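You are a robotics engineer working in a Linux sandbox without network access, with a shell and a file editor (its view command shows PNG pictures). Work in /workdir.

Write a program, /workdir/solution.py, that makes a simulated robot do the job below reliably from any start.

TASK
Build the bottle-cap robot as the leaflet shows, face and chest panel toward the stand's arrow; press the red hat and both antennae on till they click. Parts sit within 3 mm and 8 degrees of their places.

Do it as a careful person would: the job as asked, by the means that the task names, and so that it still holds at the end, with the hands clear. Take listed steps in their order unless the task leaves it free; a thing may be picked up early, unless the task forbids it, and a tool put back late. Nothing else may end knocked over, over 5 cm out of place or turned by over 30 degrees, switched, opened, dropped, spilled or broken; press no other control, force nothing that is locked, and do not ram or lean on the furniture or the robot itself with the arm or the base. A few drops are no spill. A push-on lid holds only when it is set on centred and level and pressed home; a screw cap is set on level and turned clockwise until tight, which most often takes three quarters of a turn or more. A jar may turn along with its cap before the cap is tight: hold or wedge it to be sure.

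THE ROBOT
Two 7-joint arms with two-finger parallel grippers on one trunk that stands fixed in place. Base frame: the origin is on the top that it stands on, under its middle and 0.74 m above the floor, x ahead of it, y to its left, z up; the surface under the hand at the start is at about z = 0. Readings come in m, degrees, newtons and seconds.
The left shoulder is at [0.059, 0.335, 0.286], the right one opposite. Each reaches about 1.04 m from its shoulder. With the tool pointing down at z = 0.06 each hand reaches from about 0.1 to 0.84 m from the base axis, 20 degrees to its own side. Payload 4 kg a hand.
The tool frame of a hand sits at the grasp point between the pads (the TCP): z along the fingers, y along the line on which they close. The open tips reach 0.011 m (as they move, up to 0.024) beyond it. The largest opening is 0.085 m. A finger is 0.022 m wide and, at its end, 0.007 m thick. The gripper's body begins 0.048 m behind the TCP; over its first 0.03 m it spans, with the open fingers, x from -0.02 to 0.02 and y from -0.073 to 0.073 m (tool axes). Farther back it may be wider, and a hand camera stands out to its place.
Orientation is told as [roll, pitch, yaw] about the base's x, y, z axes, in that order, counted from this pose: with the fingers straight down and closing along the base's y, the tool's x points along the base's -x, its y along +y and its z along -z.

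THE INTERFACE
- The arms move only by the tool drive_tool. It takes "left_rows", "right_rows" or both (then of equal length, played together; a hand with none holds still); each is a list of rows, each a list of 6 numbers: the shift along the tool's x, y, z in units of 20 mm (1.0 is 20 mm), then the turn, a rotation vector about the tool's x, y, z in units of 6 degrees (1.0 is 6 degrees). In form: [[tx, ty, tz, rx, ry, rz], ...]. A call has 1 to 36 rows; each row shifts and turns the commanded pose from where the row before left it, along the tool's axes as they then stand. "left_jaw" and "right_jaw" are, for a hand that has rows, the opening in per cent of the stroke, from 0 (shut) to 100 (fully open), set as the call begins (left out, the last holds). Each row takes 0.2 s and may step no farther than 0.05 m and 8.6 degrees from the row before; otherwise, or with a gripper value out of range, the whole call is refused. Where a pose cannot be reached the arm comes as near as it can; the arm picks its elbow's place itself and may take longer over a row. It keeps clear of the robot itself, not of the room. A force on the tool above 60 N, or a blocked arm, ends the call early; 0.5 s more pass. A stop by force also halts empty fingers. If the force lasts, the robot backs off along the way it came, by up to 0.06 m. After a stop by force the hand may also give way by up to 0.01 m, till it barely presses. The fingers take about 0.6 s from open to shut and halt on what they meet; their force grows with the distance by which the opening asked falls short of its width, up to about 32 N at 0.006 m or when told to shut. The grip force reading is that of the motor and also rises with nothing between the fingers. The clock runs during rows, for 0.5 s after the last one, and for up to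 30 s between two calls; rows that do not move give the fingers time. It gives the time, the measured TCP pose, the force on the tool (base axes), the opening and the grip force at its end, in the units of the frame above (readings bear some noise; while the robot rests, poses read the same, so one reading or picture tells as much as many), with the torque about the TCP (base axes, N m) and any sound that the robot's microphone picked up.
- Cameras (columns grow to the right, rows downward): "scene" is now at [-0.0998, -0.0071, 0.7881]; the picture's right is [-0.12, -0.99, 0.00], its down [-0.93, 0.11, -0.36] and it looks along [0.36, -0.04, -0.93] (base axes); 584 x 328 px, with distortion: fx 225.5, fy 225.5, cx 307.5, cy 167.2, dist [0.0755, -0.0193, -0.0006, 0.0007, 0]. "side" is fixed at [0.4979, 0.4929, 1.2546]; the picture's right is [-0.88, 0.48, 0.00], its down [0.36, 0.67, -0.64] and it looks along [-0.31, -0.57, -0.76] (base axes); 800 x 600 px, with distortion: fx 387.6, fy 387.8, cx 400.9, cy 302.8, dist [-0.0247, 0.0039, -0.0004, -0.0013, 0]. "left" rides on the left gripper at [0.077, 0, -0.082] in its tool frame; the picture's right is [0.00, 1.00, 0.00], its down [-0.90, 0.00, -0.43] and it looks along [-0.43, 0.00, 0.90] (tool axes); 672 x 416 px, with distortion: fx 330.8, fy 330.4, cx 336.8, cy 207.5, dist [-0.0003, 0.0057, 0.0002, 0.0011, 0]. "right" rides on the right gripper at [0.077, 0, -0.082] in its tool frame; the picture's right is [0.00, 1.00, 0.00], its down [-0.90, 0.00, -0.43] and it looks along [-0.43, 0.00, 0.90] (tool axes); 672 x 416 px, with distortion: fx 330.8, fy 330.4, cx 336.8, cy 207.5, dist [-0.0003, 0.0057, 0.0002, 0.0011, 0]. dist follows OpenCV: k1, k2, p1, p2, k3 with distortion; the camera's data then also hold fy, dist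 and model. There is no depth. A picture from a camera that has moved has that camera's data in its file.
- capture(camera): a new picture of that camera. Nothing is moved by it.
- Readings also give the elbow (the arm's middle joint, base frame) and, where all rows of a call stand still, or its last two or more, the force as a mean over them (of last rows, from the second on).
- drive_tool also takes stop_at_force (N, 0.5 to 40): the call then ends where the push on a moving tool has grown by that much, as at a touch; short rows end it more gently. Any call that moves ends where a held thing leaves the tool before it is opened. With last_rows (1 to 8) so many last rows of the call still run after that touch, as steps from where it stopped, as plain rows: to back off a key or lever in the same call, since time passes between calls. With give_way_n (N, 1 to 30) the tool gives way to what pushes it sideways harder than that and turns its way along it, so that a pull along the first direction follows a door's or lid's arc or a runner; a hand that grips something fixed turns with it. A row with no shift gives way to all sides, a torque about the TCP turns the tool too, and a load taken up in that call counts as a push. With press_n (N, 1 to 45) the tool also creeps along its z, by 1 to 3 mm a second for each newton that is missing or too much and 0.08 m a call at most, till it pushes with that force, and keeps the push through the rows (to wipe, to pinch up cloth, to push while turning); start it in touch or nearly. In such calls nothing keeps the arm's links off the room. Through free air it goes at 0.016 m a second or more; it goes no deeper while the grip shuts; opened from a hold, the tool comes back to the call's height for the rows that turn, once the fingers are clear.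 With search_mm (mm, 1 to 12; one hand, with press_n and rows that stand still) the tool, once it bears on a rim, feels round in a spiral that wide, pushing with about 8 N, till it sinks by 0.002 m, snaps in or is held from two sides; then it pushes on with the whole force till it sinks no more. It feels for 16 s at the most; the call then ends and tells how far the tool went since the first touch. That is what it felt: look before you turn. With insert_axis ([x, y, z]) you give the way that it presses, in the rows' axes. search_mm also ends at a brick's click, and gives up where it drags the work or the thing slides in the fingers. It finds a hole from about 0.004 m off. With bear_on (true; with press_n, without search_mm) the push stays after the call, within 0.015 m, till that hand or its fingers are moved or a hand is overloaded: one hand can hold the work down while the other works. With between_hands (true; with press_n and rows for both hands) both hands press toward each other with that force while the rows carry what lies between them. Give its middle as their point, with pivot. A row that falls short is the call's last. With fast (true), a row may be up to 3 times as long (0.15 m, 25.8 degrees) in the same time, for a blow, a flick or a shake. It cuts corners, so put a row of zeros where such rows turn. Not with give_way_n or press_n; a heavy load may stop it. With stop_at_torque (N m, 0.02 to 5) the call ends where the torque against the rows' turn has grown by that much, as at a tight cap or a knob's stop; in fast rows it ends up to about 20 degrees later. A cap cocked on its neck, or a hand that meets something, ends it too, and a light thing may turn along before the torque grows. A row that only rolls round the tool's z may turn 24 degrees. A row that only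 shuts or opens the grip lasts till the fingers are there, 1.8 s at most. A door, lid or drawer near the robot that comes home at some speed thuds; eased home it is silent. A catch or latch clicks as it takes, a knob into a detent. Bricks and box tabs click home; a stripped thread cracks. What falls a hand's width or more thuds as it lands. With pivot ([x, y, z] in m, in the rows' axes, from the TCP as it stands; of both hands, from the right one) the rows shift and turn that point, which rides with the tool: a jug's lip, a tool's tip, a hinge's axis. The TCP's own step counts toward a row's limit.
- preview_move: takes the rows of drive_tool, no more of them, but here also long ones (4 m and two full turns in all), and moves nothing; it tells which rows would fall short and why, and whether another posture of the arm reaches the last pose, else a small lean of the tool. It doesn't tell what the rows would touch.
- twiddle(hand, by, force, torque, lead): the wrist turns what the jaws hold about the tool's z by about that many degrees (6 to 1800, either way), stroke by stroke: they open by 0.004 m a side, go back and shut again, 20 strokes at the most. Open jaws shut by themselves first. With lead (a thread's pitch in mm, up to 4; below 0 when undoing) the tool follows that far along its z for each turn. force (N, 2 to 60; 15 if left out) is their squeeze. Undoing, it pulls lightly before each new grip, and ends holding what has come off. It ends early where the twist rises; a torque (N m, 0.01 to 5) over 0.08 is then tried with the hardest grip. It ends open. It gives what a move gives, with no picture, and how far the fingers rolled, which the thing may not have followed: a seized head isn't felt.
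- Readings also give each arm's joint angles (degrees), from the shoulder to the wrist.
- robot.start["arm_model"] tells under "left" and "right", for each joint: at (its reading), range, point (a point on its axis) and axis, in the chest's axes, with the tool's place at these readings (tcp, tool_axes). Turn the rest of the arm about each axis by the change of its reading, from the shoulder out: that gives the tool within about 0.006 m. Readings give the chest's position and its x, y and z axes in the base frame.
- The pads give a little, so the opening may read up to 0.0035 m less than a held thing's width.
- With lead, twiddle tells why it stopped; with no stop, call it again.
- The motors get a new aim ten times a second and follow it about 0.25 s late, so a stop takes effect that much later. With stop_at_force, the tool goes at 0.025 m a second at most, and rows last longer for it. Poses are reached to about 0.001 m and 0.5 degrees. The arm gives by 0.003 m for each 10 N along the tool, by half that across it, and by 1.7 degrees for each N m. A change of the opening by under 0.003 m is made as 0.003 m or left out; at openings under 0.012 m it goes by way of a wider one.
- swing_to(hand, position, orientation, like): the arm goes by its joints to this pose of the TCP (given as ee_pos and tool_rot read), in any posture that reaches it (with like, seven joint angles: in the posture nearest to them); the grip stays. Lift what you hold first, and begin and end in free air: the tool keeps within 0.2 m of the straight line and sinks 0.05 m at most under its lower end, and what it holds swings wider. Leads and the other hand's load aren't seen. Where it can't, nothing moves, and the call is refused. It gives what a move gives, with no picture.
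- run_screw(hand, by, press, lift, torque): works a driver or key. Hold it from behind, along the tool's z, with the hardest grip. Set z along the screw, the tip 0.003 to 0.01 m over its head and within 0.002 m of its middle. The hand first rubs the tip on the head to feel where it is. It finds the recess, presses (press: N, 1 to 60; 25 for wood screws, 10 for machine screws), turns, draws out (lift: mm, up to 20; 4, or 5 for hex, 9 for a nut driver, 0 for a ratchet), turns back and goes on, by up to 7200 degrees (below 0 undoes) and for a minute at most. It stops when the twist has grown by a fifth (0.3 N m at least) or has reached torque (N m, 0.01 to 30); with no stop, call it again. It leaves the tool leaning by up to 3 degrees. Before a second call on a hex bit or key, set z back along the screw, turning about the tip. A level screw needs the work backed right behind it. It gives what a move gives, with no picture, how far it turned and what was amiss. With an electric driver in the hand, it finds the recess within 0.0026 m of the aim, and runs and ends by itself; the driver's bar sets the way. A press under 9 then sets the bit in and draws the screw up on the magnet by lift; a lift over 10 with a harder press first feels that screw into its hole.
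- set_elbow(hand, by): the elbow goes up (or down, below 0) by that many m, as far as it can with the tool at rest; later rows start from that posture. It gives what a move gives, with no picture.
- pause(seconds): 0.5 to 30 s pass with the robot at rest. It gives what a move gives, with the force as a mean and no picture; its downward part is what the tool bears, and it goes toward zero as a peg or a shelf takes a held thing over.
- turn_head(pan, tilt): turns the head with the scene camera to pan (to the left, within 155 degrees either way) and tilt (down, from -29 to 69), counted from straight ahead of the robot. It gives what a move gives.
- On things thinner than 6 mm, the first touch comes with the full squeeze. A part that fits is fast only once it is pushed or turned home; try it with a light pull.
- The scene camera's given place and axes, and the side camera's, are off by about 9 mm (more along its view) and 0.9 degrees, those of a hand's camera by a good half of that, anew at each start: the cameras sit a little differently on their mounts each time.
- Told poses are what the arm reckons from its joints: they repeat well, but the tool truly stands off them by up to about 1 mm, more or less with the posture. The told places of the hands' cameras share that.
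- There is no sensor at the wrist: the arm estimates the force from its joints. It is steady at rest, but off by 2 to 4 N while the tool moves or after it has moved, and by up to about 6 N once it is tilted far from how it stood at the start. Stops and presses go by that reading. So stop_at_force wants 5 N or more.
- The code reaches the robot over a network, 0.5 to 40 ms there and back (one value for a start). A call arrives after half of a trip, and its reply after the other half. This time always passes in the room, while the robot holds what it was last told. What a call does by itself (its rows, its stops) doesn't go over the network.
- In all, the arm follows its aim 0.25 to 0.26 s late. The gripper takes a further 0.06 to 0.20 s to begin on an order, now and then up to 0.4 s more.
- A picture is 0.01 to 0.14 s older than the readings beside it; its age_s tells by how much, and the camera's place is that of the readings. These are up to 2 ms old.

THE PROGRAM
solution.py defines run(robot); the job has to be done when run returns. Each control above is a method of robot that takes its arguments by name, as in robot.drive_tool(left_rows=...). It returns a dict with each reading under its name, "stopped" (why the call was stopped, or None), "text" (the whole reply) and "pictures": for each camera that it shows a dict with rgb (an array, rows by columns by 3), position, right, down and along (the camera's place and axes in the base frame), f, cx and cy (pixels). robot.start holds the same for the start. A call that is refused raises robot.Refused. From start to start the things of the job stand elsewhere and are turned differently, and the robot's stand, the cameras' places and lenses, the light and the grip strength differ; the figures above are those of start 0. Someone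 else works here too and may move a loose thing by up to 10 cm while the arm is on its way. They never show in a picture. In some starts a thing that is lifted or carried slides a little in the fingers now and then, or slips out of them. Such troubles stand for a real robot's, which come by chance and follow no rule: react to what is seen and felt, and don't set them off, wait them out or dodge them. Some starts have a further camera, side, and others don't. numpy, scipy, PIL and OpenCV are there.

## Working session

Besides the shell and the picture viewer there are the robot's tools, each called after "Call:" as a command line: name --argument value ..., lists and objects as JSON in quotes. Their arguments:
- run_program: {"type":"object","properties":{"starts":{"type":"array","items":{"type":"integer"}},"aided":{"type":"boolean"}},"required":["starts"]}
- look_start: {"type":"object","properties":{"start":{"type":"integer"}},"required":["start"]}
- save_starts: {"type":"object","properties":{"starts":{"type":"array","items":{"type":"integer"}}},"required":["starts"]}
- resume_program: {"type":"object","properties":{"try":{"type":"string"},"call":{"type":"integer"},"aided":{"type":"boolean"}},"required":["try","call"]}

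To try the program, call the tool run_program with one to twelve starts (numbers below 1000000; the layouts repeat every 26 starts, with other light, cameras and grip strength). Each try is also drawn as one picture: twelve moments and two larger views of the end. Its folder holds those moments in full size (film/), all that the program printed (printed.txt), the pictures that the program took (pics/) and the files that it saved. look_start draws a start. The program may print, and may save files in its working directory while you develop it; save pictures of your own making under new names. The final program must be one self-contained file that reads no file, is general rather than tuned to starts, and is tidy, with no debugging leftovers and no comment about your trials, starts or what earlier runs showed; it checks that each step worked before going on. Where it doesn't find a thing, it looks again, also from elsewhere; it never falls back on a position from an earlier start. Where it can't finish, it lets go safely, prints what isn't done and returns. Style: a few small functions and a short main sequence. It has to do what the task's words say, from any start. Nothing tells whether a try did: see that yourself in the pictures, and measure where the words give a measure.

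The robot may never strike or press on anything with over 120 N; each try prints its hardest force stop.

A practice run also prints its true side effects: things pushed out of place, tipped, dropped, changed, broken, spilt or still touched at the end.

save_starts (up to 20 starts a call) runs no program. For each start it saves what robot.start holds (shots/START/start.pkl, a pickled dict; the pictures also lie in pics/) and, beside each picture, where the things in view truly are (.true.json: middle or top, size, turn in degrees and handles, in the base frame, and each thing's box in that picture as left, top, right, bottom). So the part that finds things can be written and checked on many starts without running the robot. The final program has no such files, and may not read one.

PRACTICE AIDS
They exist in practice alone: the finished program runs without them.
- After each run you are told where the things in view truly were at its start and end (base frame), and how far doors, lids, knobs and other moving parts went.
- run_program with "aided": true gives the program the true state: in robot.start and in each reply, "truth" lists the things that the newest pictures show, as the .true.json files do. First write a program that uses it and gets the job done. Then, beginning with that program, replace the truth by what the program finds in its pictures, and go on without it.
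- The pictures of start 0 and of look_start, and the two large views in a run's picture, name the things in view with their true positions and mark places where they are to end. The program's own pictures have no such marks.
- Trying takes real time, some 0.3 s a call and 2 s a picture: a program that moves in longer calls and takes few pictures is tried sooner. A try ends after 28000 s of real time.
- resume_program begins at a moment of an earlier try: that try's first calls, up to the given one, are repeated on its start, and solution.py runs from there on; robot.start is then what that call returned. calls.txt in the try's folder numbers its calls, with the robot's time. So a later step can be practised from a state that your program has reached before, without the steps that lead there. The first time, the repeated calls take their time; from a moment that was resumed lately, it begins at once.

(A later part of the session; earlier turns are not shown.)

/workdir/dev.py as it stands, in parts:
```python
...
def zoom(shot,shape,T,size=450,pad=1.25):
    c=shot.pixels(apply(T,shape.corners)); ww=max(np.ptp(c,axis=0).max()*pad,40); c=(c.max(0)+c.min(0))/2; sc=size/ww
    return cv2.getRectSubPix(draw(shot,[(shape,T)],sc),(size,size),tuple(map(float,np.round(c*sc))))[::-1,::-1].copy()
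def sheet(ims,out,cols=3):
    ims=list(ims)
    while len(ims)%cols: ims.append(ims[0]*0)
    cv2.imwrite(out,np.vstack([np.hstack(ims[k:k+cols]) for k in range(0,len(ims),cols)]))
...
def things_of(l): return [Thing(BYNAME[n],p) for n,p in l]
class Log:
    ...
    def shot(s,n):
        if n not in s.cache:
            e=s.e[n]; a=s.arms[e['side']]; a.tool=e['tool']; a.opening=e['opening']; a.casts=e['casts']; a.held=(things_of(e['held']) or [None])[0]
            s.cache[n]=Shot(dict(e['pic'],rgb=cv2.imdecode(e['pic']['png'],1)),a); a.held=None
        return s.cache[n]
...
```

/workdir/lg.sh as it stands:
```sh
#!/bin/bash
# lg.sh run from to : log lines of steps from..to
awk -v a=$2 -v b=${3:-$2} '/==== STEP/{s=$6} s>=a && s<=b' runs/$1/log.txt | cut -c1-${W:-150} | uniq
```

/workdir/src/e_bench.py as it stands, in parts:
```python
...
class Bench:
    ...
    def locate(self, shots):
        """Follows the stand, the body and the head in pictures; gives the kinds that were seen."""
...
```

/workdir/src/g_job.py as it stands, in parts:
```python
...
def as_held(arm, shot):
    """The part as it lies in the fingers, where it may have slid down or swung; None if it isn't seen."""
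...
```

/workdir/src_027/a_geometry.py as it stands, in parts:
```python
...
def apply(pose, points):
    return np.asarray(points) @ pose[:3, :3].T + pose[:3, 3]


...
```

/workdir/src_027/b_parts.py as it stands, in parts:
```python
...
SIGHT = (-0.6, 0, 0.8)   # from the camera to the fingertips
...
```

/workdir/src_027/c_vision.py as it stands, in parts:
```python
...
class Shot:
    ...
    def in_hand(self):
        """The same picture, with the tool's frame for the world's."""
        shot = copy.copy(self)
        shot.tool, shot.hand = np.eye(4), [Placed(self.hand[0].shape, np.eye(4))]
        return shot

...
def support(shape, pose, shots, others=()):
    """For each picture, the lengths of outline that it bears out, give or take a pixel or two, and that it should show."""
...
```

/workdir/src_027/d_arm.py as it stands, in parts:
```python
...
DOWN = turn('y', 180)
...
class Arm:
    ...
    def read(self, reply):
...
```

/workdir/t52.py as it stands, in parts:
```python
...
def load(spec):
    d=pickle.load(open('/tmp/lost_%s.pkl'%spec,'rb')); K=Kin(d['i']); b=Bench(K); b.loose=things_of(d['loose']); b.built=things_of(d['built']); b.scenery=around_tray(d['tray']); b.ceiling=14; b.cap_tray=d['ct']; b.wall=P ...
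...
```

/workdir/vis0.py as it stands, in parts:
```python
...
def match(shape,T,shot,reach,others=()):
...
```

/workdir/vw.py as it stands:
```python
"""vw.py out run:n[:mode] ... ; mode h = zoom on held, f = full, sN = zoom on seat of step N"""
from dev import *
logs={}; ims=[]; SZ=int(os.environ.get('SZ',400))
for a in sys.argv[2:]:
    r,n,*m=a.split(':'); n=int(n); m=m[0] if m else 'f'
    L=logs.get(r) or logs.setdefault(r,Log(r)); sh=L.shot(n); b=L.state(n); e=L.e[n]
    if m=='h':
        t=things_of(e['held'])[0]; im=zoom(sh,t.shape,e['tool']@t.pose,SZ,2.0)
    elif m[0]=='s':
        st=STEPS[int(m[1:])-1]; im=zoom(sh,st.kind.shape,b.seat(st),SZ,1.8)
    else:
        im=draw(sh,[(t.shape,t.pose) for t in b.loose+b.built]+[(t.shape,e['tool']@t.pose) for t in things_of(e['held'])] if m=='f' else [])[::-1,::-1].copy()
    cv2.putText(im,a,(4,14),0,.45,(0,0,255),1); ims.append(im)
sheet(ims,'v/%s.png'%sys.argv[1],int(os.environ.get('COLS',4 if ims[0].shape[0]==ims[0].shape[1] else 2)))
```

```bash
cd /workdir; W=200 ./lg.sh 027_start80 11 13 | head -150 | grep -v review | cut -c1-170; python vw.py a 027_start80:130:s14 027_start80:133:s14 027_start80:148:s14 027_start80:151:s14 027_start80:130:h 027_start80:148:h 027_start80:151:h 027_start80:152:s14 027_start80:153:s14 027_start80:154:s14 027_start80:155:s14 027_start80:156:s14
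```

```text
[458 665s #104] ==== STEP 11 head
[458 665s #104] TAKE head right cost 1.5 [ 380.8 -501.9   22.3] yaw -90.3 tilt 0.1 tilt 0/0 w 42.0 open 56.0
       head [ 381.2 -500.6   24.5] yaw -90.5 tilt 0.3 sup 0.92/1141
[482 712s #110]   push short 0.6 [-0.6  0.1  0.1] z 45.8 load 2.0 open 56.4
[484 714s #110] taken, opening 42.1
[491 730s #112] held moved [-0.6  0.2 -0.2] [ 0.1 -0.1  0.3] 0.65/226
[494 732s #113] locate [110, 111, 112] ['stand', 'body']
       stand [ 347.4 -180.    -1.2] yaw 165.0 tilt 0.3 0.91/82 0.88/72 0.76/79
       body [ 346.4 -179.7   80.7] yaw 164.7 tilt 0.3 0.57/268 0.63/213 0.57/97
[494 732s #113] held moved [-0.6  0.2 -0.2] [ 0.1 -0.2  0.4] 0.65/226
[497 736s #113]   push short 0.6 [0.4 0.3 0.4] z 243.1 load 0.6 open 42.1
[498 738s #113]   push short 0.4 [-0.2  0.1  0.3] z 199.0 load 1.1 open 42.1
[505 744s #115] locate [113, 114] ['stand']
       stand [ 347.2 -180.3   -1.5] yaw 164.9 tilt 0.3 0.56/86 0.92/82
       body [ 346.1 -180.    80.3] yaw 164.7 tilt 0.3 0.21/195 0.20/267
[505 744s #115] in place True [113, 114] [ 0.2 -0.2  0.1] [-0.2  0.7  0.1] 0.63/184 0.83/192
[505 744s #115] ==== STEP 12 hat
[505 744s #115] TAKE hat right cost 1.9 [ 286.5 -543.2   13.9] yaw 2.6 tilt 0.1 tilt 0/0 w 20.5 open 34.5
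       hat [ 287.3 -543.8   14. ] yaw 15.1 tilt 0.1 sup 0.97/163
[518 765s #118]   push short 0.8 [-0.1 -0.5  0.7] z 32.4 load 0.8 open 34.3
[520 768s #118] taken, opening 19.5
[527 782s #120] held moved [-0.3  0.2 -0. ] [ 0.  -0.4 -0. ] 0.98/41
[530 784s #121] locate [118, 119, 120] ['stand', 'body', 'head']
       stand [ 347.5 -179.8   -1.8] yaw 165.5 tilt 0.3 0.91/85 0.83/75 0.86/56
       body [ 346.2 -178.6   80.5] yaw 165.7 tilt 0.3 0.38/152 0.51/89 0.51/55
       head [ 346.  -179.1  157.6] yaw 164.9 tilt 0.3 0.85/209 0.72/214 0.66/126
[530 784s #121] held moved [-0.3  0.2 -0.1] [-0.  -0.3 -0. ] 0.95/41
[533 789s #121]   push short 0.7 [0.5 0.4 0.3] z 228.4 load 1.0 open 19.5
[534 789s #121]   push short 0.9 [0.3 0.4 0.7] z 226.8 load 1.6 open 19.5
[535 790s #121]   push short 2.8 [0.4 0.5 2.7] z 226.8 load 5.0 open 19.5
[536 791s #121]   push short 4.6 [0.3 0.2 4.6] z 226.7 load 9.4 open 19.5
[537 792s #121] pressed False [ 346.5 -179.2  226.8]
[544 798s #123] locate [121, 122] ['stand', 'head']
       stand [ 347.3 -179.9   -1.8] yaw 165.1 tilt 0.3 0.93/52 0.92/85
       body [ 346.1 -178.7   80.4] yaw 165.3 tilt 0.3 0.44/70 0.34/151
       head [ 346.1 -179.3  157.5] yaw 164.8 tilt 0.1 0.59/165 0.82/208
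[544 798s #123] in place True [121, 122] [-0.6 -0.4  2.1] [ 0.2 -0.1 -1.1] 0.95/58 0.84/55
[547 810s #123]     drive_tool [] stopped in row 8 (right hand): the force on the tool changed by as much as was asked; the commanded pose now lies on the row's line, as 
[547 810s #123]   push short 2.4 [-0.2  0.7  2.3] z 240.3 load 0.9 open 0.0
[548 811s #123]   push short 2.4 [ 0.5 -0.1  2.3] z 240.3 load 4.8 open 0.0
[549 811s #123]   push short 4.2 [0.5 0.3 4.1] z 240.1 load 9.1 open 0.0
[550 812s #123]   push short 6.1 [0.6 0.7 6. ] z 240.0 load 13.1 open 0.0
[551 813s #123]   push short 8.0 [0.8 0.7 7.9] z 239.9 load 17.2 open 0.0
[552 814s #123]     drive_tool ['heard: snap'] None
[552 814s #123]   push short 8.8 [1.  0.7 8.7] z 238.7 load 20.2 open 0.0
[553 815s #123] pressed True [ 347.  -179.8  239.1]
[560 821s #125] locate [123, 124] ['stand', 'body', 'head']
       stand [ 349.  -180.6   -1.5] yaw 165.3 tilt 0.3 0.85/105 0.54/49
       body [ 348.9 -179.5   80.3] yaw 164.3 tilt 0.4 0.37/166 0.57/52
       head [ 348.2 -180.   157.1] yaw 164.7 tilt 0.3 0.80/196 0.61/182
[560 821s #125] in place True [123, 124] [-0.6 -0.3  1.4] [-0.  -0.2  0.3] 0.99/51 0.92/49
[560 821s #125] ==== STEP 13 antenna
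[560 821s #125] TAKE antenna right cost 8.9 [ 182.6 -469.2    6.6] yaw -142.5 tilt 89.5 tilt 44/45 w 11.6 open 25.6
       antenna [ 181.6 -469.8    6.6] yaw -142.7 tilt 89.2 sup 0.92/216
       antenna [ 321.5 -359.3    9.5] yaw 101.1 tilt 89.3 sup 0.73/102
[574 840s #128]   push short 0.7 [-0.4 -0.5 -0.2] z 26.6 load 2.7 open 25.5
[576 843s #128] taken, opening 11.7
[585 860s #130] held moved [0.4 0.8 0.1] [-2.3 -2.6 -0.6] 0.71/48
[588 862s #131] locate [128, 129, 130] ['stand', 'body', 'head']
       stand [ 347.3 -179.9   -0.9] yaw 164.9 tilt 0.3 0.94/35 0.87/34 0.84/8
       body [ 347.6 -180.    80.6] yaw 165.0 tilt 0.3 0.57/43 0.50/83 0.34/18
       head [ 347.2 -179.6  157.2] yaw 164.8 tilt 0.1 0.60/162 0.74/202 0.63/98
[588 862s #131] held moved [0.3 0.9 0.1] [-1.7 -2.7 -1.2] 0.66/49
[591 866s #131]     drive_tool [] stopped in row 4 (right hand): the force on the tool changed by as much as was asked; the commanded pose now lies on the row's line, as 
[591 866s #131]   push short 6.9 [-0.2  0.1  6.9] z 227.7 load 1.5 open 11.7
[598 872s #133] held moved [ 0.2 -0.  -0. ] [-0.9 -0.5 -0. ] 0.71/49
[601 874s #134] locate [131, 132, 133] ['stand', 'head']
       stand [ 347.3 -180.3   -0.2] yaw 164.5 tilt 0.3 0.93/35 0.90/30 0.99/9
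       body [ 347.7 -180.4   81.3] yaw 164.6 tilt 0.3 0.31/64 0.44/80 0.42/19
       head [ 347.4 -179.9  157.5] yaw 164.8 tilt 0.1 0.65/193 0.72/204 0.60/99
[601 874s #134] held moved [0.1 0.2 0. ] [-0.7 -0.4 -0.4] 0.67/51
[604 879s #134]     drive_tool [] stopped in row 4 (right hand): the force on the tool changed by as much as was asked; the commanded pose now lies on the row's line, as 
[604 879s #134]   push short 5.1 [ 0.5 -0.6  5. ] z 225.9 load 0.6 open 11.7
[611 885s #136] held moved [ 0.2 -0.1 -0.1] [-0.9 -0.1  0. ] 0.65/50
[614 887s #137] locate [134, 135, 136] ['stand', 'body', 'head']
       stand [ 347.2 -180.5    0.1] yaw 164.4 tilt 0.3 0.92/32 0.91/25 0.98/11
       body [ 347.6 -180.5   81.1] yaw 165.1 tilt 0.3 0.36/61 0.47/82 0.43/22
       head [ 346.9 -179.9  157.3] yaw 164.7 tilt 0.2 0.65/191 0.73/201 0.64/96
[614 887s #137] held moved [ 0.2 -0.1  0. ] [-0.5  0.4 -0.3] 0.68/50
[617 892s #137]     drive_tool [] stopped in row 4 (right hand): the force on the tool changed by as much as was asked; the commanded pose now lies on the row's line, as 
[617 892s #137]   push short 6.6 [-0.   0.2  6.6] z 227.3 load 1.7 open 11.7
[624 897s #139] held moved [ 0.3 -0.7 -0. ] [2.2 0.5 1.4] 0.73/48
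[627 900s #140] locate [137, 138, 139] ['stand', 'body', 'head']
       stand [ 347.4 -180.5    0.1] yaw 164.3 tilt 0.3 0.93/31 0.91/25 0.93/12
       body [ 347.6 -180.3   80.9] yaw 165.0 tilt 0.3 0.37/59 0.43/88 0.53/18
       head [ 346.8 -180.   157. ] yaw 164.7 tilt 0.2 0.63/192 0.73/203 0.64/99
[627 900s #140] held moved [0.2 0.  0. ] [-0.4  0.4 -0. ] 0.68/50
[630 904s #140]     drive_tool [] stopped in row 4 (right hand): the force on the tool changed by as much as was asked; the commanded pose now lies on the row's line, as 
[630 904s #140]   push short 7.1 [ 0.2 -0.9  7.1] z 227.5 load 2.0 open 11.7
[637 910s #142] held moved [ 0.2 -0.2  0. ] [ 0.2 -0.5  1. ] 0.72/50
[640 912s #143] locate [140, 141, 142] ['stand', 'body', 'head']
       stand [ 347.5 -180.4    0.2] yaw 164.1 tilt 0.3 0.92/31 0.89/26 0.99/9
       body [ 347.7 -180.1   80.7] yaw 165.1 tilt 0.3 0.39/62 0.44/90 0.29/20
       head [ 346.9 -179.7  157.1] yaw 164.7 tilt 0.1 0.61/193 0.73/204 0.63/99
[640 912s #143] held moved [ 0.3 -0.1  0.1] [0.5 0.6 0.5] 0.68/50
[643 916s #143]     drive_tool [] stopped in row 4 (right hand): the force on the tool changed by as much as was asked; the commanded pose now lies on the row's line, as 
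[643 916s #143]   push short 7.2 [-0.4  0.   7.2] z 227.8 load 0.4 open 11.7
[650 922s #145] held moved [0.2 0.1 0. ] [-0.8 -0.5  0.2] 0.73/50
[653 924s #146] locate [143, 144, 145] ['stand', 'head']
       stand [ 347.3 -180.4    0.3] yaw 164.4 tilt 0.3 0.92/34 0.89/28 0.99/10
       body [ 347.5 -180.1   80.8] yaw 165.3 tilt 0.3 0.36/63 0.40/84 0.37/22
       head [ 346.8 -179.9  157.2] yaw 164.6 tilt 0.1 0.64/193 0.73/204 0.60/99
[653 924s #146] held moved [ 0.3 -0.4  0.1] [1.2 1.  0.5] 0.69/49
[656 928s #146]     drive_tool [] stopped in row 4 (right hand): the force on the tool changed by as much as was asked; the commanded pose now lies on the row's line, as 
[656 928s #146]   push short 6.7 [0.6 0.2 6.7] z 227.6 load 1.2 open 11.7
[663 934s #148] held moved [ 0.3 -0.3  0.1] [1.2 0.1 0.8] 0.88/48
[666 936s #149] locate [146, 147, 148] ['stand', 'body', 'head']
       stand [ 347.3 -180.1    0.3] yaw 164.9 tilt 0.3 0.87/28 0.90/29 0.93/15
       body [ 347.4 -180.2   80.9] yaw 164.8 tilt 0.3 0.64/34 0.45/84 0.53/17
       head [ 346.8 -179.8  157.5] yaw 164.4 tilt 0.2 0.60/151 0.72/205 0.63/102
[666 936s #149] held moved [ 0.2 -0.1  0.1] [0.7 0.4 0.6] 0.82/48
[669 940s #149]   push short 4.3 [-1.6  1.1  3.8] z 225.0 load 10.9 open 11.7
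[676 946s #151] held moved [ 3.  -0.8  3.2] [ 1.8 -2.2  1.8] 0.71/52
[679 949s #152] locate [149, 150, 151] ['stand', 'body', 'head']
       stand [ 347.7 -180.1    0.6] yaw 164.9 tilt 0.3 0.79/29 0.81/33 0.94/20
       body [ 347.6 -180.    81. ] yaw 163.9 tilt 0.2 0.59/36 0.45/84 0.28/28
       head [ 347.2 -179.2  157.6] yaw 162.3 tilt 0.2 0.61/152 0.72/204 0.53/116
[679 949s #152] held moved [ 3.1 -0.8  3.3] [ 1.7 -1.8  1.7] 0.57/52
[682 953s #152]   push short 0.8 [-0.4 -0.6  0.3] z 220.8 load 3.4 open 11.7
[683 954s #152]   push short 2.0 [-0.2 -0.9  1.8] z 220.3 load 7.4 open 11.7
[684 954s #152]   push short 3.6 [ 0.4 -1.5  3.3] z 219.8 load 11.2 open 11.7
[685 955s #152] pressed False [ 383.9 -204.8  220.4]
[692 960s #154] locate [152, 153] ['stand', 'body', 'head']
       stand [ 346.8 -180.5    0.7] yaw 164.6 tilt 0.3 0.87/18 0.89/44
       body [ 346.7 -179.8   81. ] yaw 164.4 tilt 0.3 0.57/53 0.69/45
       head [ 347.2 -178.7  157.5] yaw 146.4 tilt 0.2 0.63/133 0.49/153
[692 960s #154] in place False [152, 153] [ 0.9 -0.5 -0. ] [-0.4  0.2  0.1] 0.11/54 0.21/54
[696 971s #155] locate [152, 153, 154] ['stand', 'body', 'head']
       stand [ 348.6 -180.3   -0.7] yaw 164.9 tilt 0.3 0.85/17 0.87/45 0.84/105
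       body [ 347.  -179.2   80.3] yaw 164.1 tilt 0.4 0.58/53 0.66/47 0.44/120
       head [ 347.3 -178.4  156.7] yaw 146.3 tilt 0.4 0.64/133 0.49/153 0.63/134
[696 971s #155] in place False [152, 153, 154] [ 0.8 -1.  -0.1] [-0.6  0.5 -0. ] 0.12/50 0.19/54 0.12/46
[699 979s #156] locate [152, 153, 154, 155] ['stand', 'body', 'head']
       stand [ 348.3 -180.4   -2.1] yaw 164.9 tilt 0.3 0.87/16 0.89/44 0.84/104 0.85/79
       body [ 347.2 -179.7   79.3] yaw 164.7 tilt 0.4 0.58/53 0.67/47 0.38/119 0.60/97
       head [ 347.1 -178.6  156.1] yaw 146.2 tilt 0.2 0.63/135 0.49/152 0.64/134 0.74/128
[699 979s #156] in place False [152, 153, 154, 155] [ 1.  -1.9  0.5] [-1.3 -0.2  0.5] 0.14/52 0.19/53 0.12/46 0.13/46
[702 991s #157] locate [152, 153, 154, 155, 156] ['stand', 'body', 'head']
       stand [ 348.1 -180.1   -3.5] yaw 164.9 tilt 0.3 0.87/16 0.87/44 0.83/105 0.84/79 0.84/102
       body [ 346.9 -179.    78.2] yaw 164.1 tilt 0.3 0.55/52 0.65/46 0.42/120 0.55/98 0.45/135
       head [ 347.  -178.3  155.6] yaw 146.2 tilt 0.2 0.60/134 0.49/152 0.64/134 0.73/128 0.80/168
[702 991s #157] in place False [152, 153, 154, 155, 156] [ 0.2 -2.   1.7] [-1.5 -0.2  0.3] 0.08/52 0.20/54 0.11/47 0.13/46 0.07/47
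```

View /workdir/v/a.png

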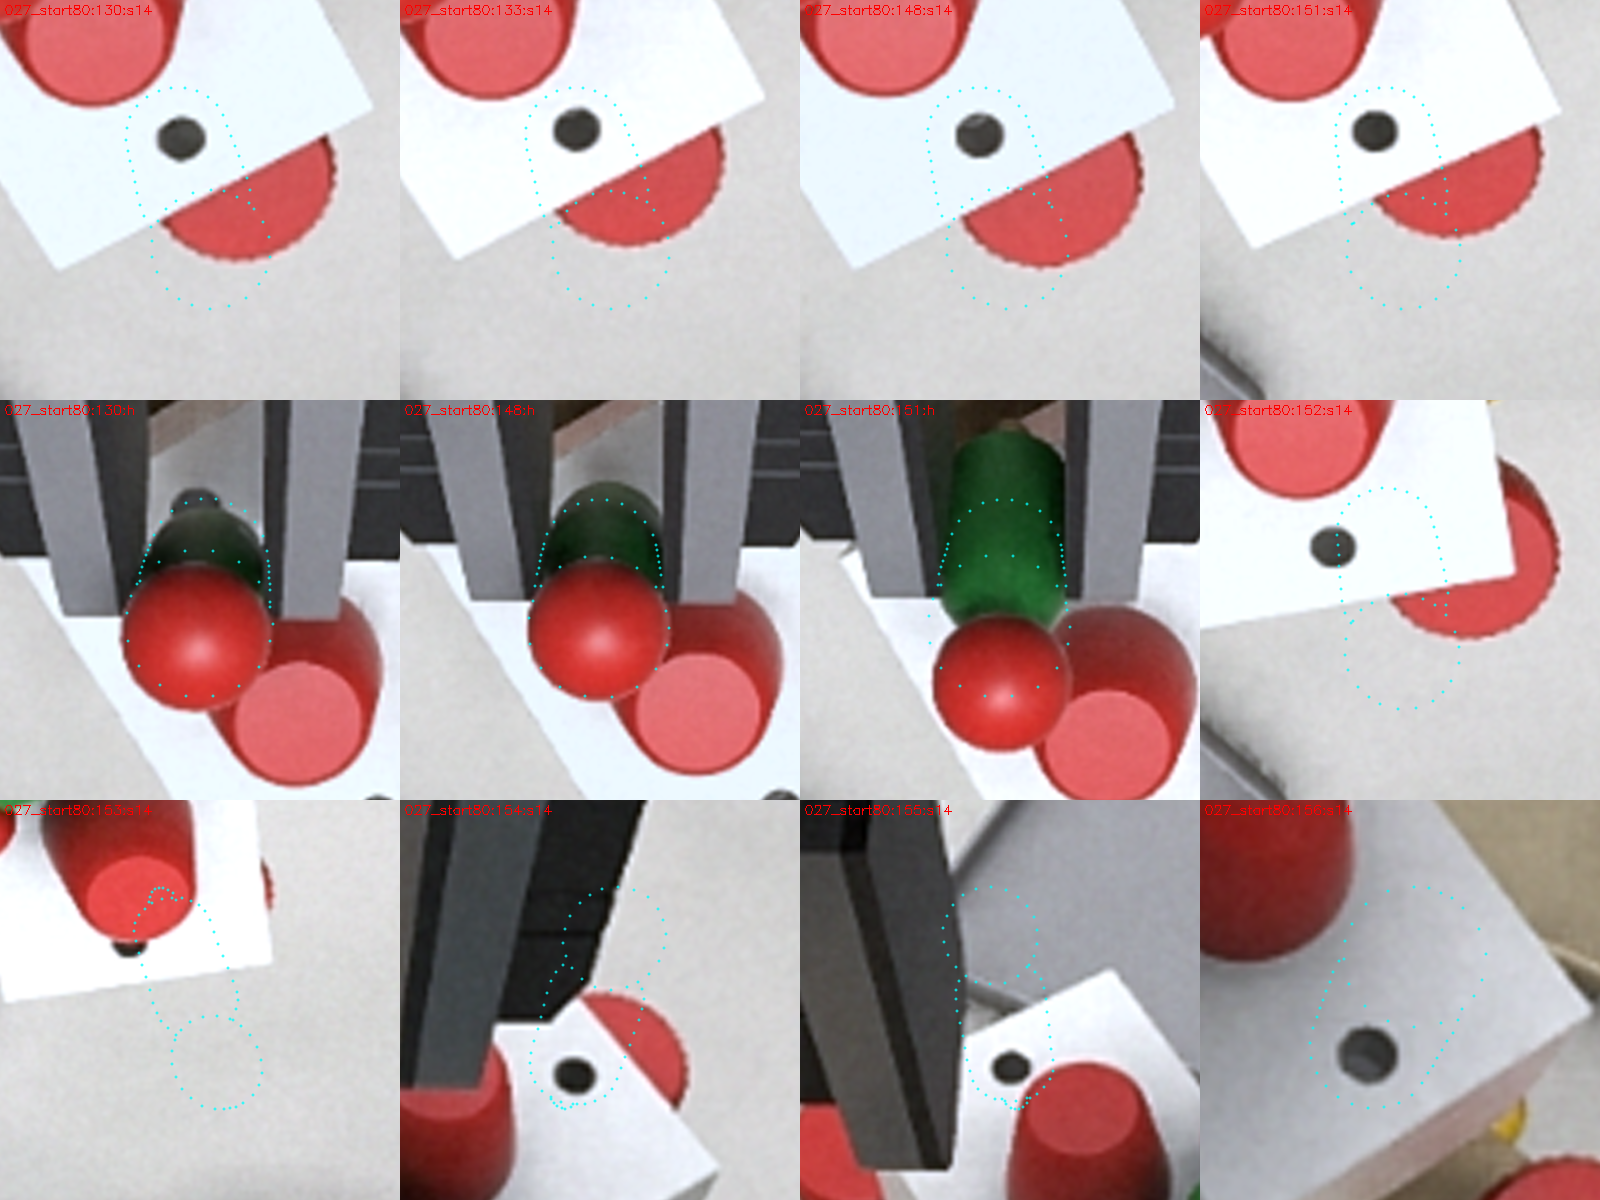

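```bash
cd /workdir; cat > t60.py <<'E'
import re,glob,pickle,sys
from dev import *
rows=[]
for d in sorted(glob.glob('runs/02[1-7]_*')):
    try: txt=open(d+'/log.txt').read()
    except: continue
    if not os.path.exists(d+'/log.pkl'): continue
    log=None
    for blk in re.split(r'(?=\[\d+ \d+s #\d+\] TAKE )',txt)[1:]:
        if not re.match(r'\[.*?\] TAKE antenna',blk) or 'locate' not in blk: continue
        if 'LAY DOWN' in blk.split('locate')[0]: continue
        m=re.search(r'#(\d+)\] locate.*?\n(?:       .*\n)*\[.*?held moved (.*)',blk)
        if not m: continue
        log=log or pickle.load(open(d+'/log.pkl','rb'))
        e=log['shots'][int(m.group(1))-1]
        if not e['held']: continue
        P=e['held'][0][1]; view=-(P[:3,2]@np.array(SIGHT))
        first=blk.split('in place')[0]
        taps=len(re.findall(r'locate.*\n(?:       .*\n)*\[.*?held moved',first))
        ok=re.search(r'in place (True|False)',blk)
        rows.append((round(view,2),taps,ok and ok.group(1),d[5:],int(m.group(1))-1,re.search(r'tilt (\d+/\d+)',blk).group(1),np.round(P[:3,3],0),m.group(2)))
rows.sort(key=lambda r:r[0])
import collections
c=collections.defaultdict(list)
for r in rows: c[(round(r[0],1),tuple(np.round(r[6][[0,2]]/4)*4))].append((r[1],r[2]))
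for k,v in sorted(c.items()): print(k,len(v),collections.Counter(v))
for r in rows:
    if r[1]>1 or r[2]!='True': print(r)
E
python t60.py
```

```text
(np.float64(-0.6), (np.float64(20.0), np.float64(20.0))) 4 Counter({(1, 'True'): 3, (2, 'True'): 1})
(np.float64(-0.4), (np.float64(16.0), np.float64(28.0))) 1 Counter({(1, 'True'): 1})
(np.float64(-0.1), (np.float64(24.0), np.float64(40.0))) 8 Counter({(1, 'True'): 7, (13, None): 1})
(np.float64(0.1), (np.float64(8.0), np.float64(36.0))) 32 Counter({(1, 'True'): 32})
(np.float64(0.1), (np.float64(16.0), np.float64(48.0))) 9 Counter({(1, 'True'): 9})
(np.float64(0.6), (np.float64(-20.0), np.float64(20.0))) 9 Counter({(1, 'True'): 9})
(np.float64(0.8), (np.float64(-16.0), np.float64(28.0))) 17 Counter({(1, 'True'): 17})
(np.float64(0.9), (np.float64(-24.0), np.float64(40.0))) 12 Counter({(1, 'True'): 11, (1, None): 1})
(np.float64(1.0), (np.float64(-16.0), np.float64(48.0))) 1 Counter({(1, 'True'): 1})
(np.float64(1.0), (np.float64(-8.0), np.float64(36.0))) 10 Counter({(1, 'True'): 8, (3, 'True'): 1, (8, 'False'): 1})
(np.float64(-0.6), 2, 'True', '021_start38', 137, '0/90', array([19., -0., 19.]), '[ 0.1 -0.   0.1] [-0.   0.4 -0.2] 0.53/53')
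(np.float64(-0.12), 13, None, '026_start68', 152, '30/60', array([24., -0., 39.]), '[0.5 0.5 0.4] [-1.1  1.7  1.6] 0.89/63')
(np.float64(0.92), 1, None, '022_start35', 142, '29/60', array([-24.,  -0.,  39.]), '[ 0.2 -0.1  0.2] [-0.  -1.   0.2] 0.92/23')
(np.float64(0.99), 3, 'True', '022_start34', 129, '46/45', array([-8., -0., 36.]), '[-0.2 -0.4 -0.2] [1.8 1.1 1.9] 0.66/48')
(np.float64(0.99), 8, 'False', '027_start80', 130, '44/45', array([-8., -0., 36.]), '[0.3 0.9 0.1] [-1.7 -2.7 -1.2] 0.66/49')
```

```bash
cd /workdir; cat > t61.py <<'E'
from dev import *
ims=[]
for r,ns in (('027_start80',(130,133,139,148,151)),('022_start34',(129,132,135)),('026_start68',(152,155,170,185))):
    L=Log(r)
    for n in ns:
        sh=L.shot(n); e=L.e[n]; a=L.arms[e['side']]; a.tool=e['tool']; a.pick=e['tool']; a.held=things_of(e['held'])[0]
        h=as_held(a,sh); 
        print(r,n,(apply(h.pose,(0,0,0))-apply(a.held.pose,(0,0,0))).round(1),support(h.shape,h.pose,[sh.in_hand()]))
        sh.rgb=np.clip(sh.rgb,0,4)**.55
        im=zoom(sh.in_hand(),h.shape,h.pose,400,1.5); cv2.putText(im,'%s %d'%(r,n),(4,14),0,.45,(0,0,255),1); ims.append(im); a.held=None
sheet(ims,'v/a.png',4)
E
python t61.py;  W=200 ./lg.sh 026_start68 13 14 | grep -v '^       ' | grep -v 'locate\|drive_tool' | cut -c1-120 | sed -n 1,70p
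```

```text
027_start80 130 [-0.3  1.7 -0.6] [[32.51 49.37]]
027_start80 133 [ 0.   0.5 -0.1] [[33.75 50.69]]
027_start80 139 [0.3 0.1 0.1] [[34.1  50.06]]
027_start80 148 [ 0.3 -0.5  0.2] [[39.07 47.89]]
[544 811s #122] ==== STEP 13 antenna
[544 811s #122] TAKE antenna left cost 5.9 [ 279.5 -252.7    8.7] yaw -151.6 tilt 89.4 tilt 1/90 w 11.6 open 25.6
[558 833s #125] review [122, 123, 124] antenna missing [] tray [ 289.2 -273.     1.2] yaw -94.0
[560 836s #125]   push short 0.7 [-0.3  0.6 -0.3] z 30.4 load 0.7 open 25.6
[562 838s #125] taken, opening 11.5
[571 852s #127] held moved [-0.1  0.6 -0.2] [0.5 0.4 0.4] 0.93/57
[576 857s #128] held moved [-0.1  0.6 -0.2] [0.2 0.3 0.3] 0.93/57
[579 860s #128]   push short 0.2 [0.  0.1 0.1] z 211.5 load 1.0 open 11.5
[580 861s #128]   push short 0.6 [-0.3  0.1  0.5] z 209.9 load 1.9 open 11.5
[581 862s #128]   push short 2.1 [-0.7  0.1  2. ] z 209.4 load 5.6 open 11.5
[582 863s #128]   push short 3.5 [-0.6 -0.1  3.4] z 208.8 load 10.5 open 11.5
[583 864s #128] pressed False [294.3  65.7 209.3]
[590 869s #130] in place True [128, 129] [-0.4 -0.1  1.2] [-0.3  0.7 -0.4] 0.82/77 0.79/40
[596 880s #130]   push short 0.8 [ 0.  -0.7 -0.4] z 253.7 load 0.3 open 0.0
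[597 881s #130]   push short 1.5 [ 0.3 -1.   1.1] z 253.2 load 3.4 open 0.0
[598 882s #130]   push short 2.8 [ 0.5 -0.6  2.7] z 252.8 load 5.4 open 0.0
[599 882s #130]   push short 4.7 [ 1.1 -2.   4.1] z 252.2 load 9.2 open 0.0
[600 884s #130]   push short 6.2 [ 1.8 -2.1  5.5] z 251.6 load 11.3 open 0.0
[601 884s #130] pressed True [280.3  50.6 252.2]
[608 891s #132] in place True [130, 131] [0.6 0.3 1. ] [ 0.2  0.  -0.4] 0.85/49 0.84/44
[608 891s #132] ==== STEP 14 antenna
[618 922s #135] review [132, 133, 134] antenna missing [] tray [ 293.  -273.3   -0. ] yaw -92.9
[618 922s #135] DRAG antenna [ 223.5 -244.     9.3] yaw -46.2 tilt 89.8 12.928140645536757 (array([-7.98, -4.19,  0.  ])
[624 947s #135]   push short 5.7 [-0.1  0.3  5.7] z 38.7 load 0.6 open 0.0
[625 948s #135]   push short 5.8 [-0.4  0.7  5.7] z 38.7 load 1.6 open 0.0
[626 950s #135]   push short 2.3 [ 0.8 -0.9  2. ] z 38.7 load 4.5 open 0.0
[639 977s #138] review [135, 136, 137] antenna missing [] tray [ 290.2 -273.     0.1] yaw -94.1
[639 977s #138] TAKE antenna left cost 11.7 [ 217.9 -244.9    8.4] yaw -46.8 tilt 90.0 tilt 15/15 w 11.6 open 25.6
[651 1021s #141] review [138, 139, 140] antenna missing [] tray [ 291.3 -275.7    0.9] yaw -94.0
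[656 1027s #141]   push short 0.7 [-0.3  0.2 -0.5] z 32.3 load -0.3 open 19.5
[658 1030s #141] taken, opening 11.5
[658 1030s #141] LAY DOWN
[662 1040s #141]   push short 0.4 [ 0.3  0.3 -0. ] z 32.3 load 1.3 open 11.5
[664 1042s #141] TAKE antenna left cost 6.7 [ 317.7 -174.4   10.9] yaw 175.9 tilt 90.0 tilt 45/45 w 11.6 open 25.6
[676 1065s #144] review [141, 142, 143] antenna missing [] tray [ 287.7 -274.7    2. ] yaw -94.0
[678 1067s #144]   push short 0.9 [ 0.7  0.4 -0.4] z 32.1 load 1.0 open 25.3
[680 1069s #144] taken, opening 11.5
[682 1077s #144]     swing_to ['heard: thud'] stopped (left hand): the held thing left the tool; the commanded pose is n
[682 1077s #144] SNAG the antenna slipped out of the fingers
[693 1096s #147] review [144, 145, 146] None missing [] tray [ 292.8 -275.5   -0.4] yaw -92.7
[693 1096s #147] TAKE antenna right cost 8.6 [274.9 -47.3   3.9] yaw -50.1 tilt 90.3 tilt 30/60 w 11.6 open 25.6
[703 1118s #150] review [147, 148, 149] antenna missing [] tray [ 292.7 -275.3    0.7] yaw -92.8
[705 1121s #150]   push short 0.6 [ 0.5 -0.1  0.4] z 30.3 load 1.6 open 25.9
[707 1123s #150] taken, opening 11.2
[714 1142s #152] held moved [0.5 0.4 0.4] [-1.   1.9  1.6] 0.90/63
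[717 1145s #153] held moved [0.5 0.5 0.4] [-1.1  1.7  1.6] 0.89/63
[720 1148s #153]   push short 4.6 [0.6 0.1 4.6] z 234.9 load 12.8 open 11.2
[727 1155s #155] held moved [-0.2  1.  -0. ] [-2.1  0.3  3.6] 0.90/65
[730 1158s #156] held moved [-0.2  1.  -0. ] [-2.1  0.2  3.6] 0.90/65
[733 1161s #156]   push short 4.8 [0.1 0.6 4.8] z 234.8 load 12.3 open 11.2
[740 1168s #158] held moved [-0.1  0.4  0. ] [-1.1  0.1  1.5] 0.90/68
[743 1170s #159] held moved [-0.1  0.5  0. ] [-0.9 -0.1  1.6] 0.88/68
[746 1174s #159]   push short 4.4 [-0.4 -0.   4.4] z 234.4 load 12.2 open 10.9
[753 1180s #161] held moved [-0.2  0.6 -0.1] [-1.6  0.3  2. ] 0.88/70
[756 1182s #162] held moved [-0.2  0.6 -0. ] [-1.8  0.3  1.9] 0.87/70
[759 1186s #162]   push short 4.9 [-1.2  0.1  4.8] z 234.3 load 14.9 open 10.9
[766 1192s #164] held moved [-0.1  0.1  0. ] [-0.5 -0.   0.2] 0.88/68
[769 1194s #165] held moved [-0.1  0.1  0. ] [-0.4  0.   0.2] 0.87/68
[772 1198s #165]   push short 5.2 [-2.1 -0.   4.8] z 234.2 load 13.1 open 10.9
[779 1204s #167] held moved [-0.  -0.   0.1] [-0.1 -0.1 -0. ] 0.87/68
[782 1206s #168] held moved [-0.  -0.   0.1] [ 0.1 -0.2  0. ] 0.87/68
[785 1210s #168]   push short 4.7 [-1.4 -0.4  4.5] z 234.1 load 12.4 open 10.9
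[792 1216s #170] held moved [-0.1  0.   0.1] [-0.1 -0.2 -0.1] 0.87/68
[795 1218s #171] held moved [-0.  -0.   0.1] [ 0.2 -0.2  0. ] 0.87/68
[798 1222s #171]   push short 5.2 [-1.1 -0.6  5.1] z 234.7 load 13.3 open 10.9
[805 1228s #173] held moved [-0.1  0.1  0. ] [-0.2 -0.1  0.3] 0.86/68
[808 1230s #174] held moved [-0.1  0.1  0. ] [-0.3 -0.1  0.3] 0.87/68
[811 1234s #174]   push short 5.1 [-1.2 -1.2  4.8] z 234.5 load 10.6 open 10.9
[818 1240s #176] held moved [-0.  -0.   0.1] [ 0.2 -0.2 -0.1] 0.85/68
[821 1242s #177] held moved [-0.  -0.   0.1] [-0.  -0.2 -0.2] 0.87/68Traceback (most recent call last):
  File "/workdir/t61.py", line 8, in <module>
    print(r,n,(apply(h.pose,(0,0,0))-apply(a.held.pose,(0,0,0))).round(1),support(h.shape,h.pose,[sh.in_hand()]))
                     ^^^^^^
AttributeError: 'NoneType' object has no attribute 'pose'
```

View /workdir/v/a.png

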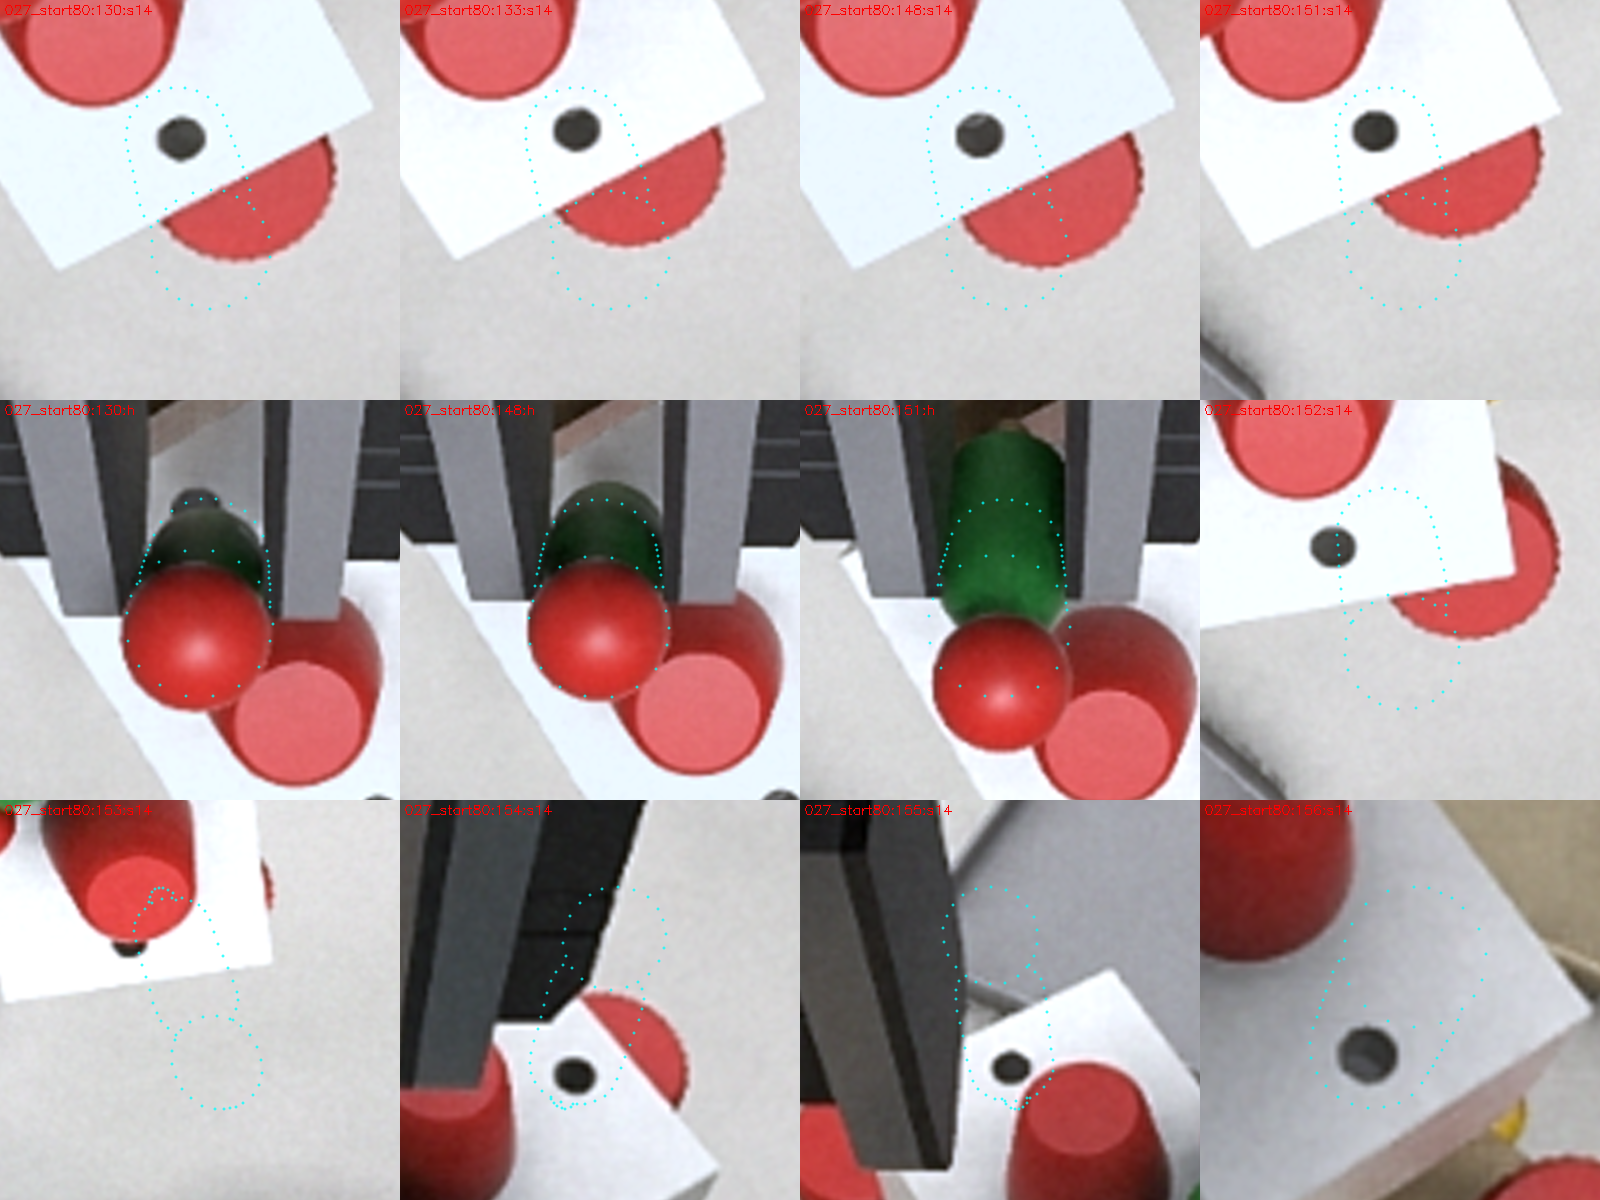

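```bash
cd /workdir; sed -i 's/h=as_held(a,sh); /h=as_held(a,sh) or a.held/' t61.py; python t61.py;  W=200 ./lg.sh 026_start68 14 14 | grep -v '^       ' | grep -v 'locate\|drive_tool' | cut -c1-120 | sed -n 60,100p
```

```text
027_start80 130 [-0.3  1.7 -0.6] [[32.51 49.37]]
027_start80 133 [ 0.   0.5 -0.1] [[33.75 50.69]]
027_start80 139 [0.3 0.1 0.1] [[34.1  50.06]]
027_start80 148 [ 0.3 -0.5  0.2] [[39.07 47.89]]
027_start80 151 [0. 0. 0.] [[ 3.19 47.89]]
022_start34 129 [ 0.1 -1.4  0.1] [[31.72 48.34]]
022_start34 132 [-0.5  1.6 -0.5] [[29.85 47.08]]
022_start34 135 [-0.1  0.2 -0.2] [[28.5  47.46]]
026_start68 152 [ 0.8  1.2 -0.1] [[56.02 62.74]]
026_start68 155 [-0.3  2.5 -0.2] [[58.38 65.06]]
026_start68 170 [-0.1 -0.   0.1] [[59.09 67.66]]
026_start68 185 [-0.1 -0.   0.2] [[58.02 67.43]]
[863 1282s #186]   push short 5.2 [-1.   0.2  5.1] z 235.1 load 12.1 open 10.9
[870 1288s #188] held moved [-0.  -0.   0.1] [ 0.1 -0.1 -0.1] 0.87/67
[873 1290s #189] held moved [-0.  -0.   0.1] [ 0.3 -0.1 -0. ] 0.87/67
[876 1294s #189]   push short 4.9 [-1.3 -0.2  4.7] z 234.8 load 11.1 open 10.9
[877 1296s #189] LAY DOWN
[882 1309s #189]   push short 0.7 [ 0.3 -0.2  0.6] z 34.0 load 2.6 open 10.9
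[884 1312s #189] SNAG the antenna does not go on as it is held
[884 1312s #189] TAKE antenna right cost 9.2 [ 315.  -236.5   12.1] yaw -92.9 tilt 90.1 tilt 0/0 w 41.6 open 55.6
[894 1352s #192] review [189, 190, 191] antenna missing [] tray [ 291.2 -274.5    0.7] yaw -92.9
[896 1354s #192]   push short 0.3 [ 0.  -0.  -0.3] z 30.4 load 1.2 open 55.7
[898 1356s #192] taken, opening 41.3
[898 1356s #192] LAY DOWN
[900 1368s #192]   push short 0.6 [ 0.6 -0.   0.1] z 30.9 load 1.3 open 41.3
[902 1371s #192] TAKE antenna right cost 6.5 [ 348.2 -177.8   11.6] yaw 87.3 tilt 89.8 tilt 45/45 w 11.6 open 25.6
[914 1389s #195] review [192, 193, 194] antenna missing [] tray [ 292.7 -274.7    2.7] yaw -93.1
[916 1392s #195]   push short 0.9 [ 0.3  0.8 -0.2] z 32.6 load 2.1 open 25.3
[918 1394s #195] taken, opening 11.2
[920 1404s #195]     swing_to ['heard: thud, thud'] stopped (right hand): the held thing left the tool; the commanded po
[920 1404s #195] SNAG the antenna slipped out of the fingers
[929 1418s #198] review [195, 196, 197] None missing [] tray [ 293.2 -275.4    0.6] yaw -92.5
[929 1418s #198] TAKE antenna left cost 9.2 [309.3 -78.7   3.8] yaw -54.6 tilt 90.2 tilt 0/0 w 41.6 open 55.6
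[942 1470s #201] review [198, 199, 200] antenna missing [] tray [ 293.2 -275.4    0.6] yaw -92.5
[944 1473s #201]   push short 0.3 [-0.   0.3  0.1] z 27.3 load -0.7 open 56.0
[946 1475s #201] taken, opening 41.3
[946 1475s #201] LAY DOWN
[949 1488s #201]   push short 0.1 [0.1 0.  0.1] z 30.8 load 0.5 open 41.3
[951 1491s #201] TAKE antenna left cost 6.6 [ 317.7 -176.4   11.5] yaw 132.4 tilt 89.9 tilt 45/45 w 11.6 open 25.6
[964 1508s #204] review [201, 202, 203] antenna missing [] tray [ 289.  -274.6   -0.4] yaw -93.4
[966 1511s #204]   push short 0.3 [-0.   0.2  0.3] z 31.5 load 1.6 open 25.9
[968 1513s #204] taken, opening 11.5
[978 1530s #206] held moved [0.  0.5 0.2] [ 0.1 -0.6  0. ] 0.86/48
[981 1532s #207] held moved [0.  0.4 0.2] [ 0.1  0.  -0.3] 0.88/48
[984 1536s #207]   push short 0.7 [ 0.2 -0.5  0.5] z 222.8 load 0.1 open 11.5
[985 1537s #207]   push short 2.2 [-0.2 -0.9  2. ] z 222.3 load 3.2 open 11.5
[986 1538s #207]   push short 3.4 [-0.9 -1.2  3. ] z 221.3 load 7.4 open 11.5
[987 1538s #207] pressed True [224.9  17.1 221.7]
[994 1544s #209] in place True [207, 208] [ 0.6 -0.2  0.4] [-0.9  0.1 -2.6] 0.91/72 0.79/75
[1008 1588s #212]   push short 0.9 [0.4 0.  0.8] z 197.3 load 2.2 open 56.0
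[1010 1590s #212]   push short 0.8 [0.4 0.  0.7] z 197.2 load 1.5 open 41.9
[1011 1592s #212] SNAG the head does not face the way of the arrow
[1025 1630s #215] END cpu 196 pictures 215
```

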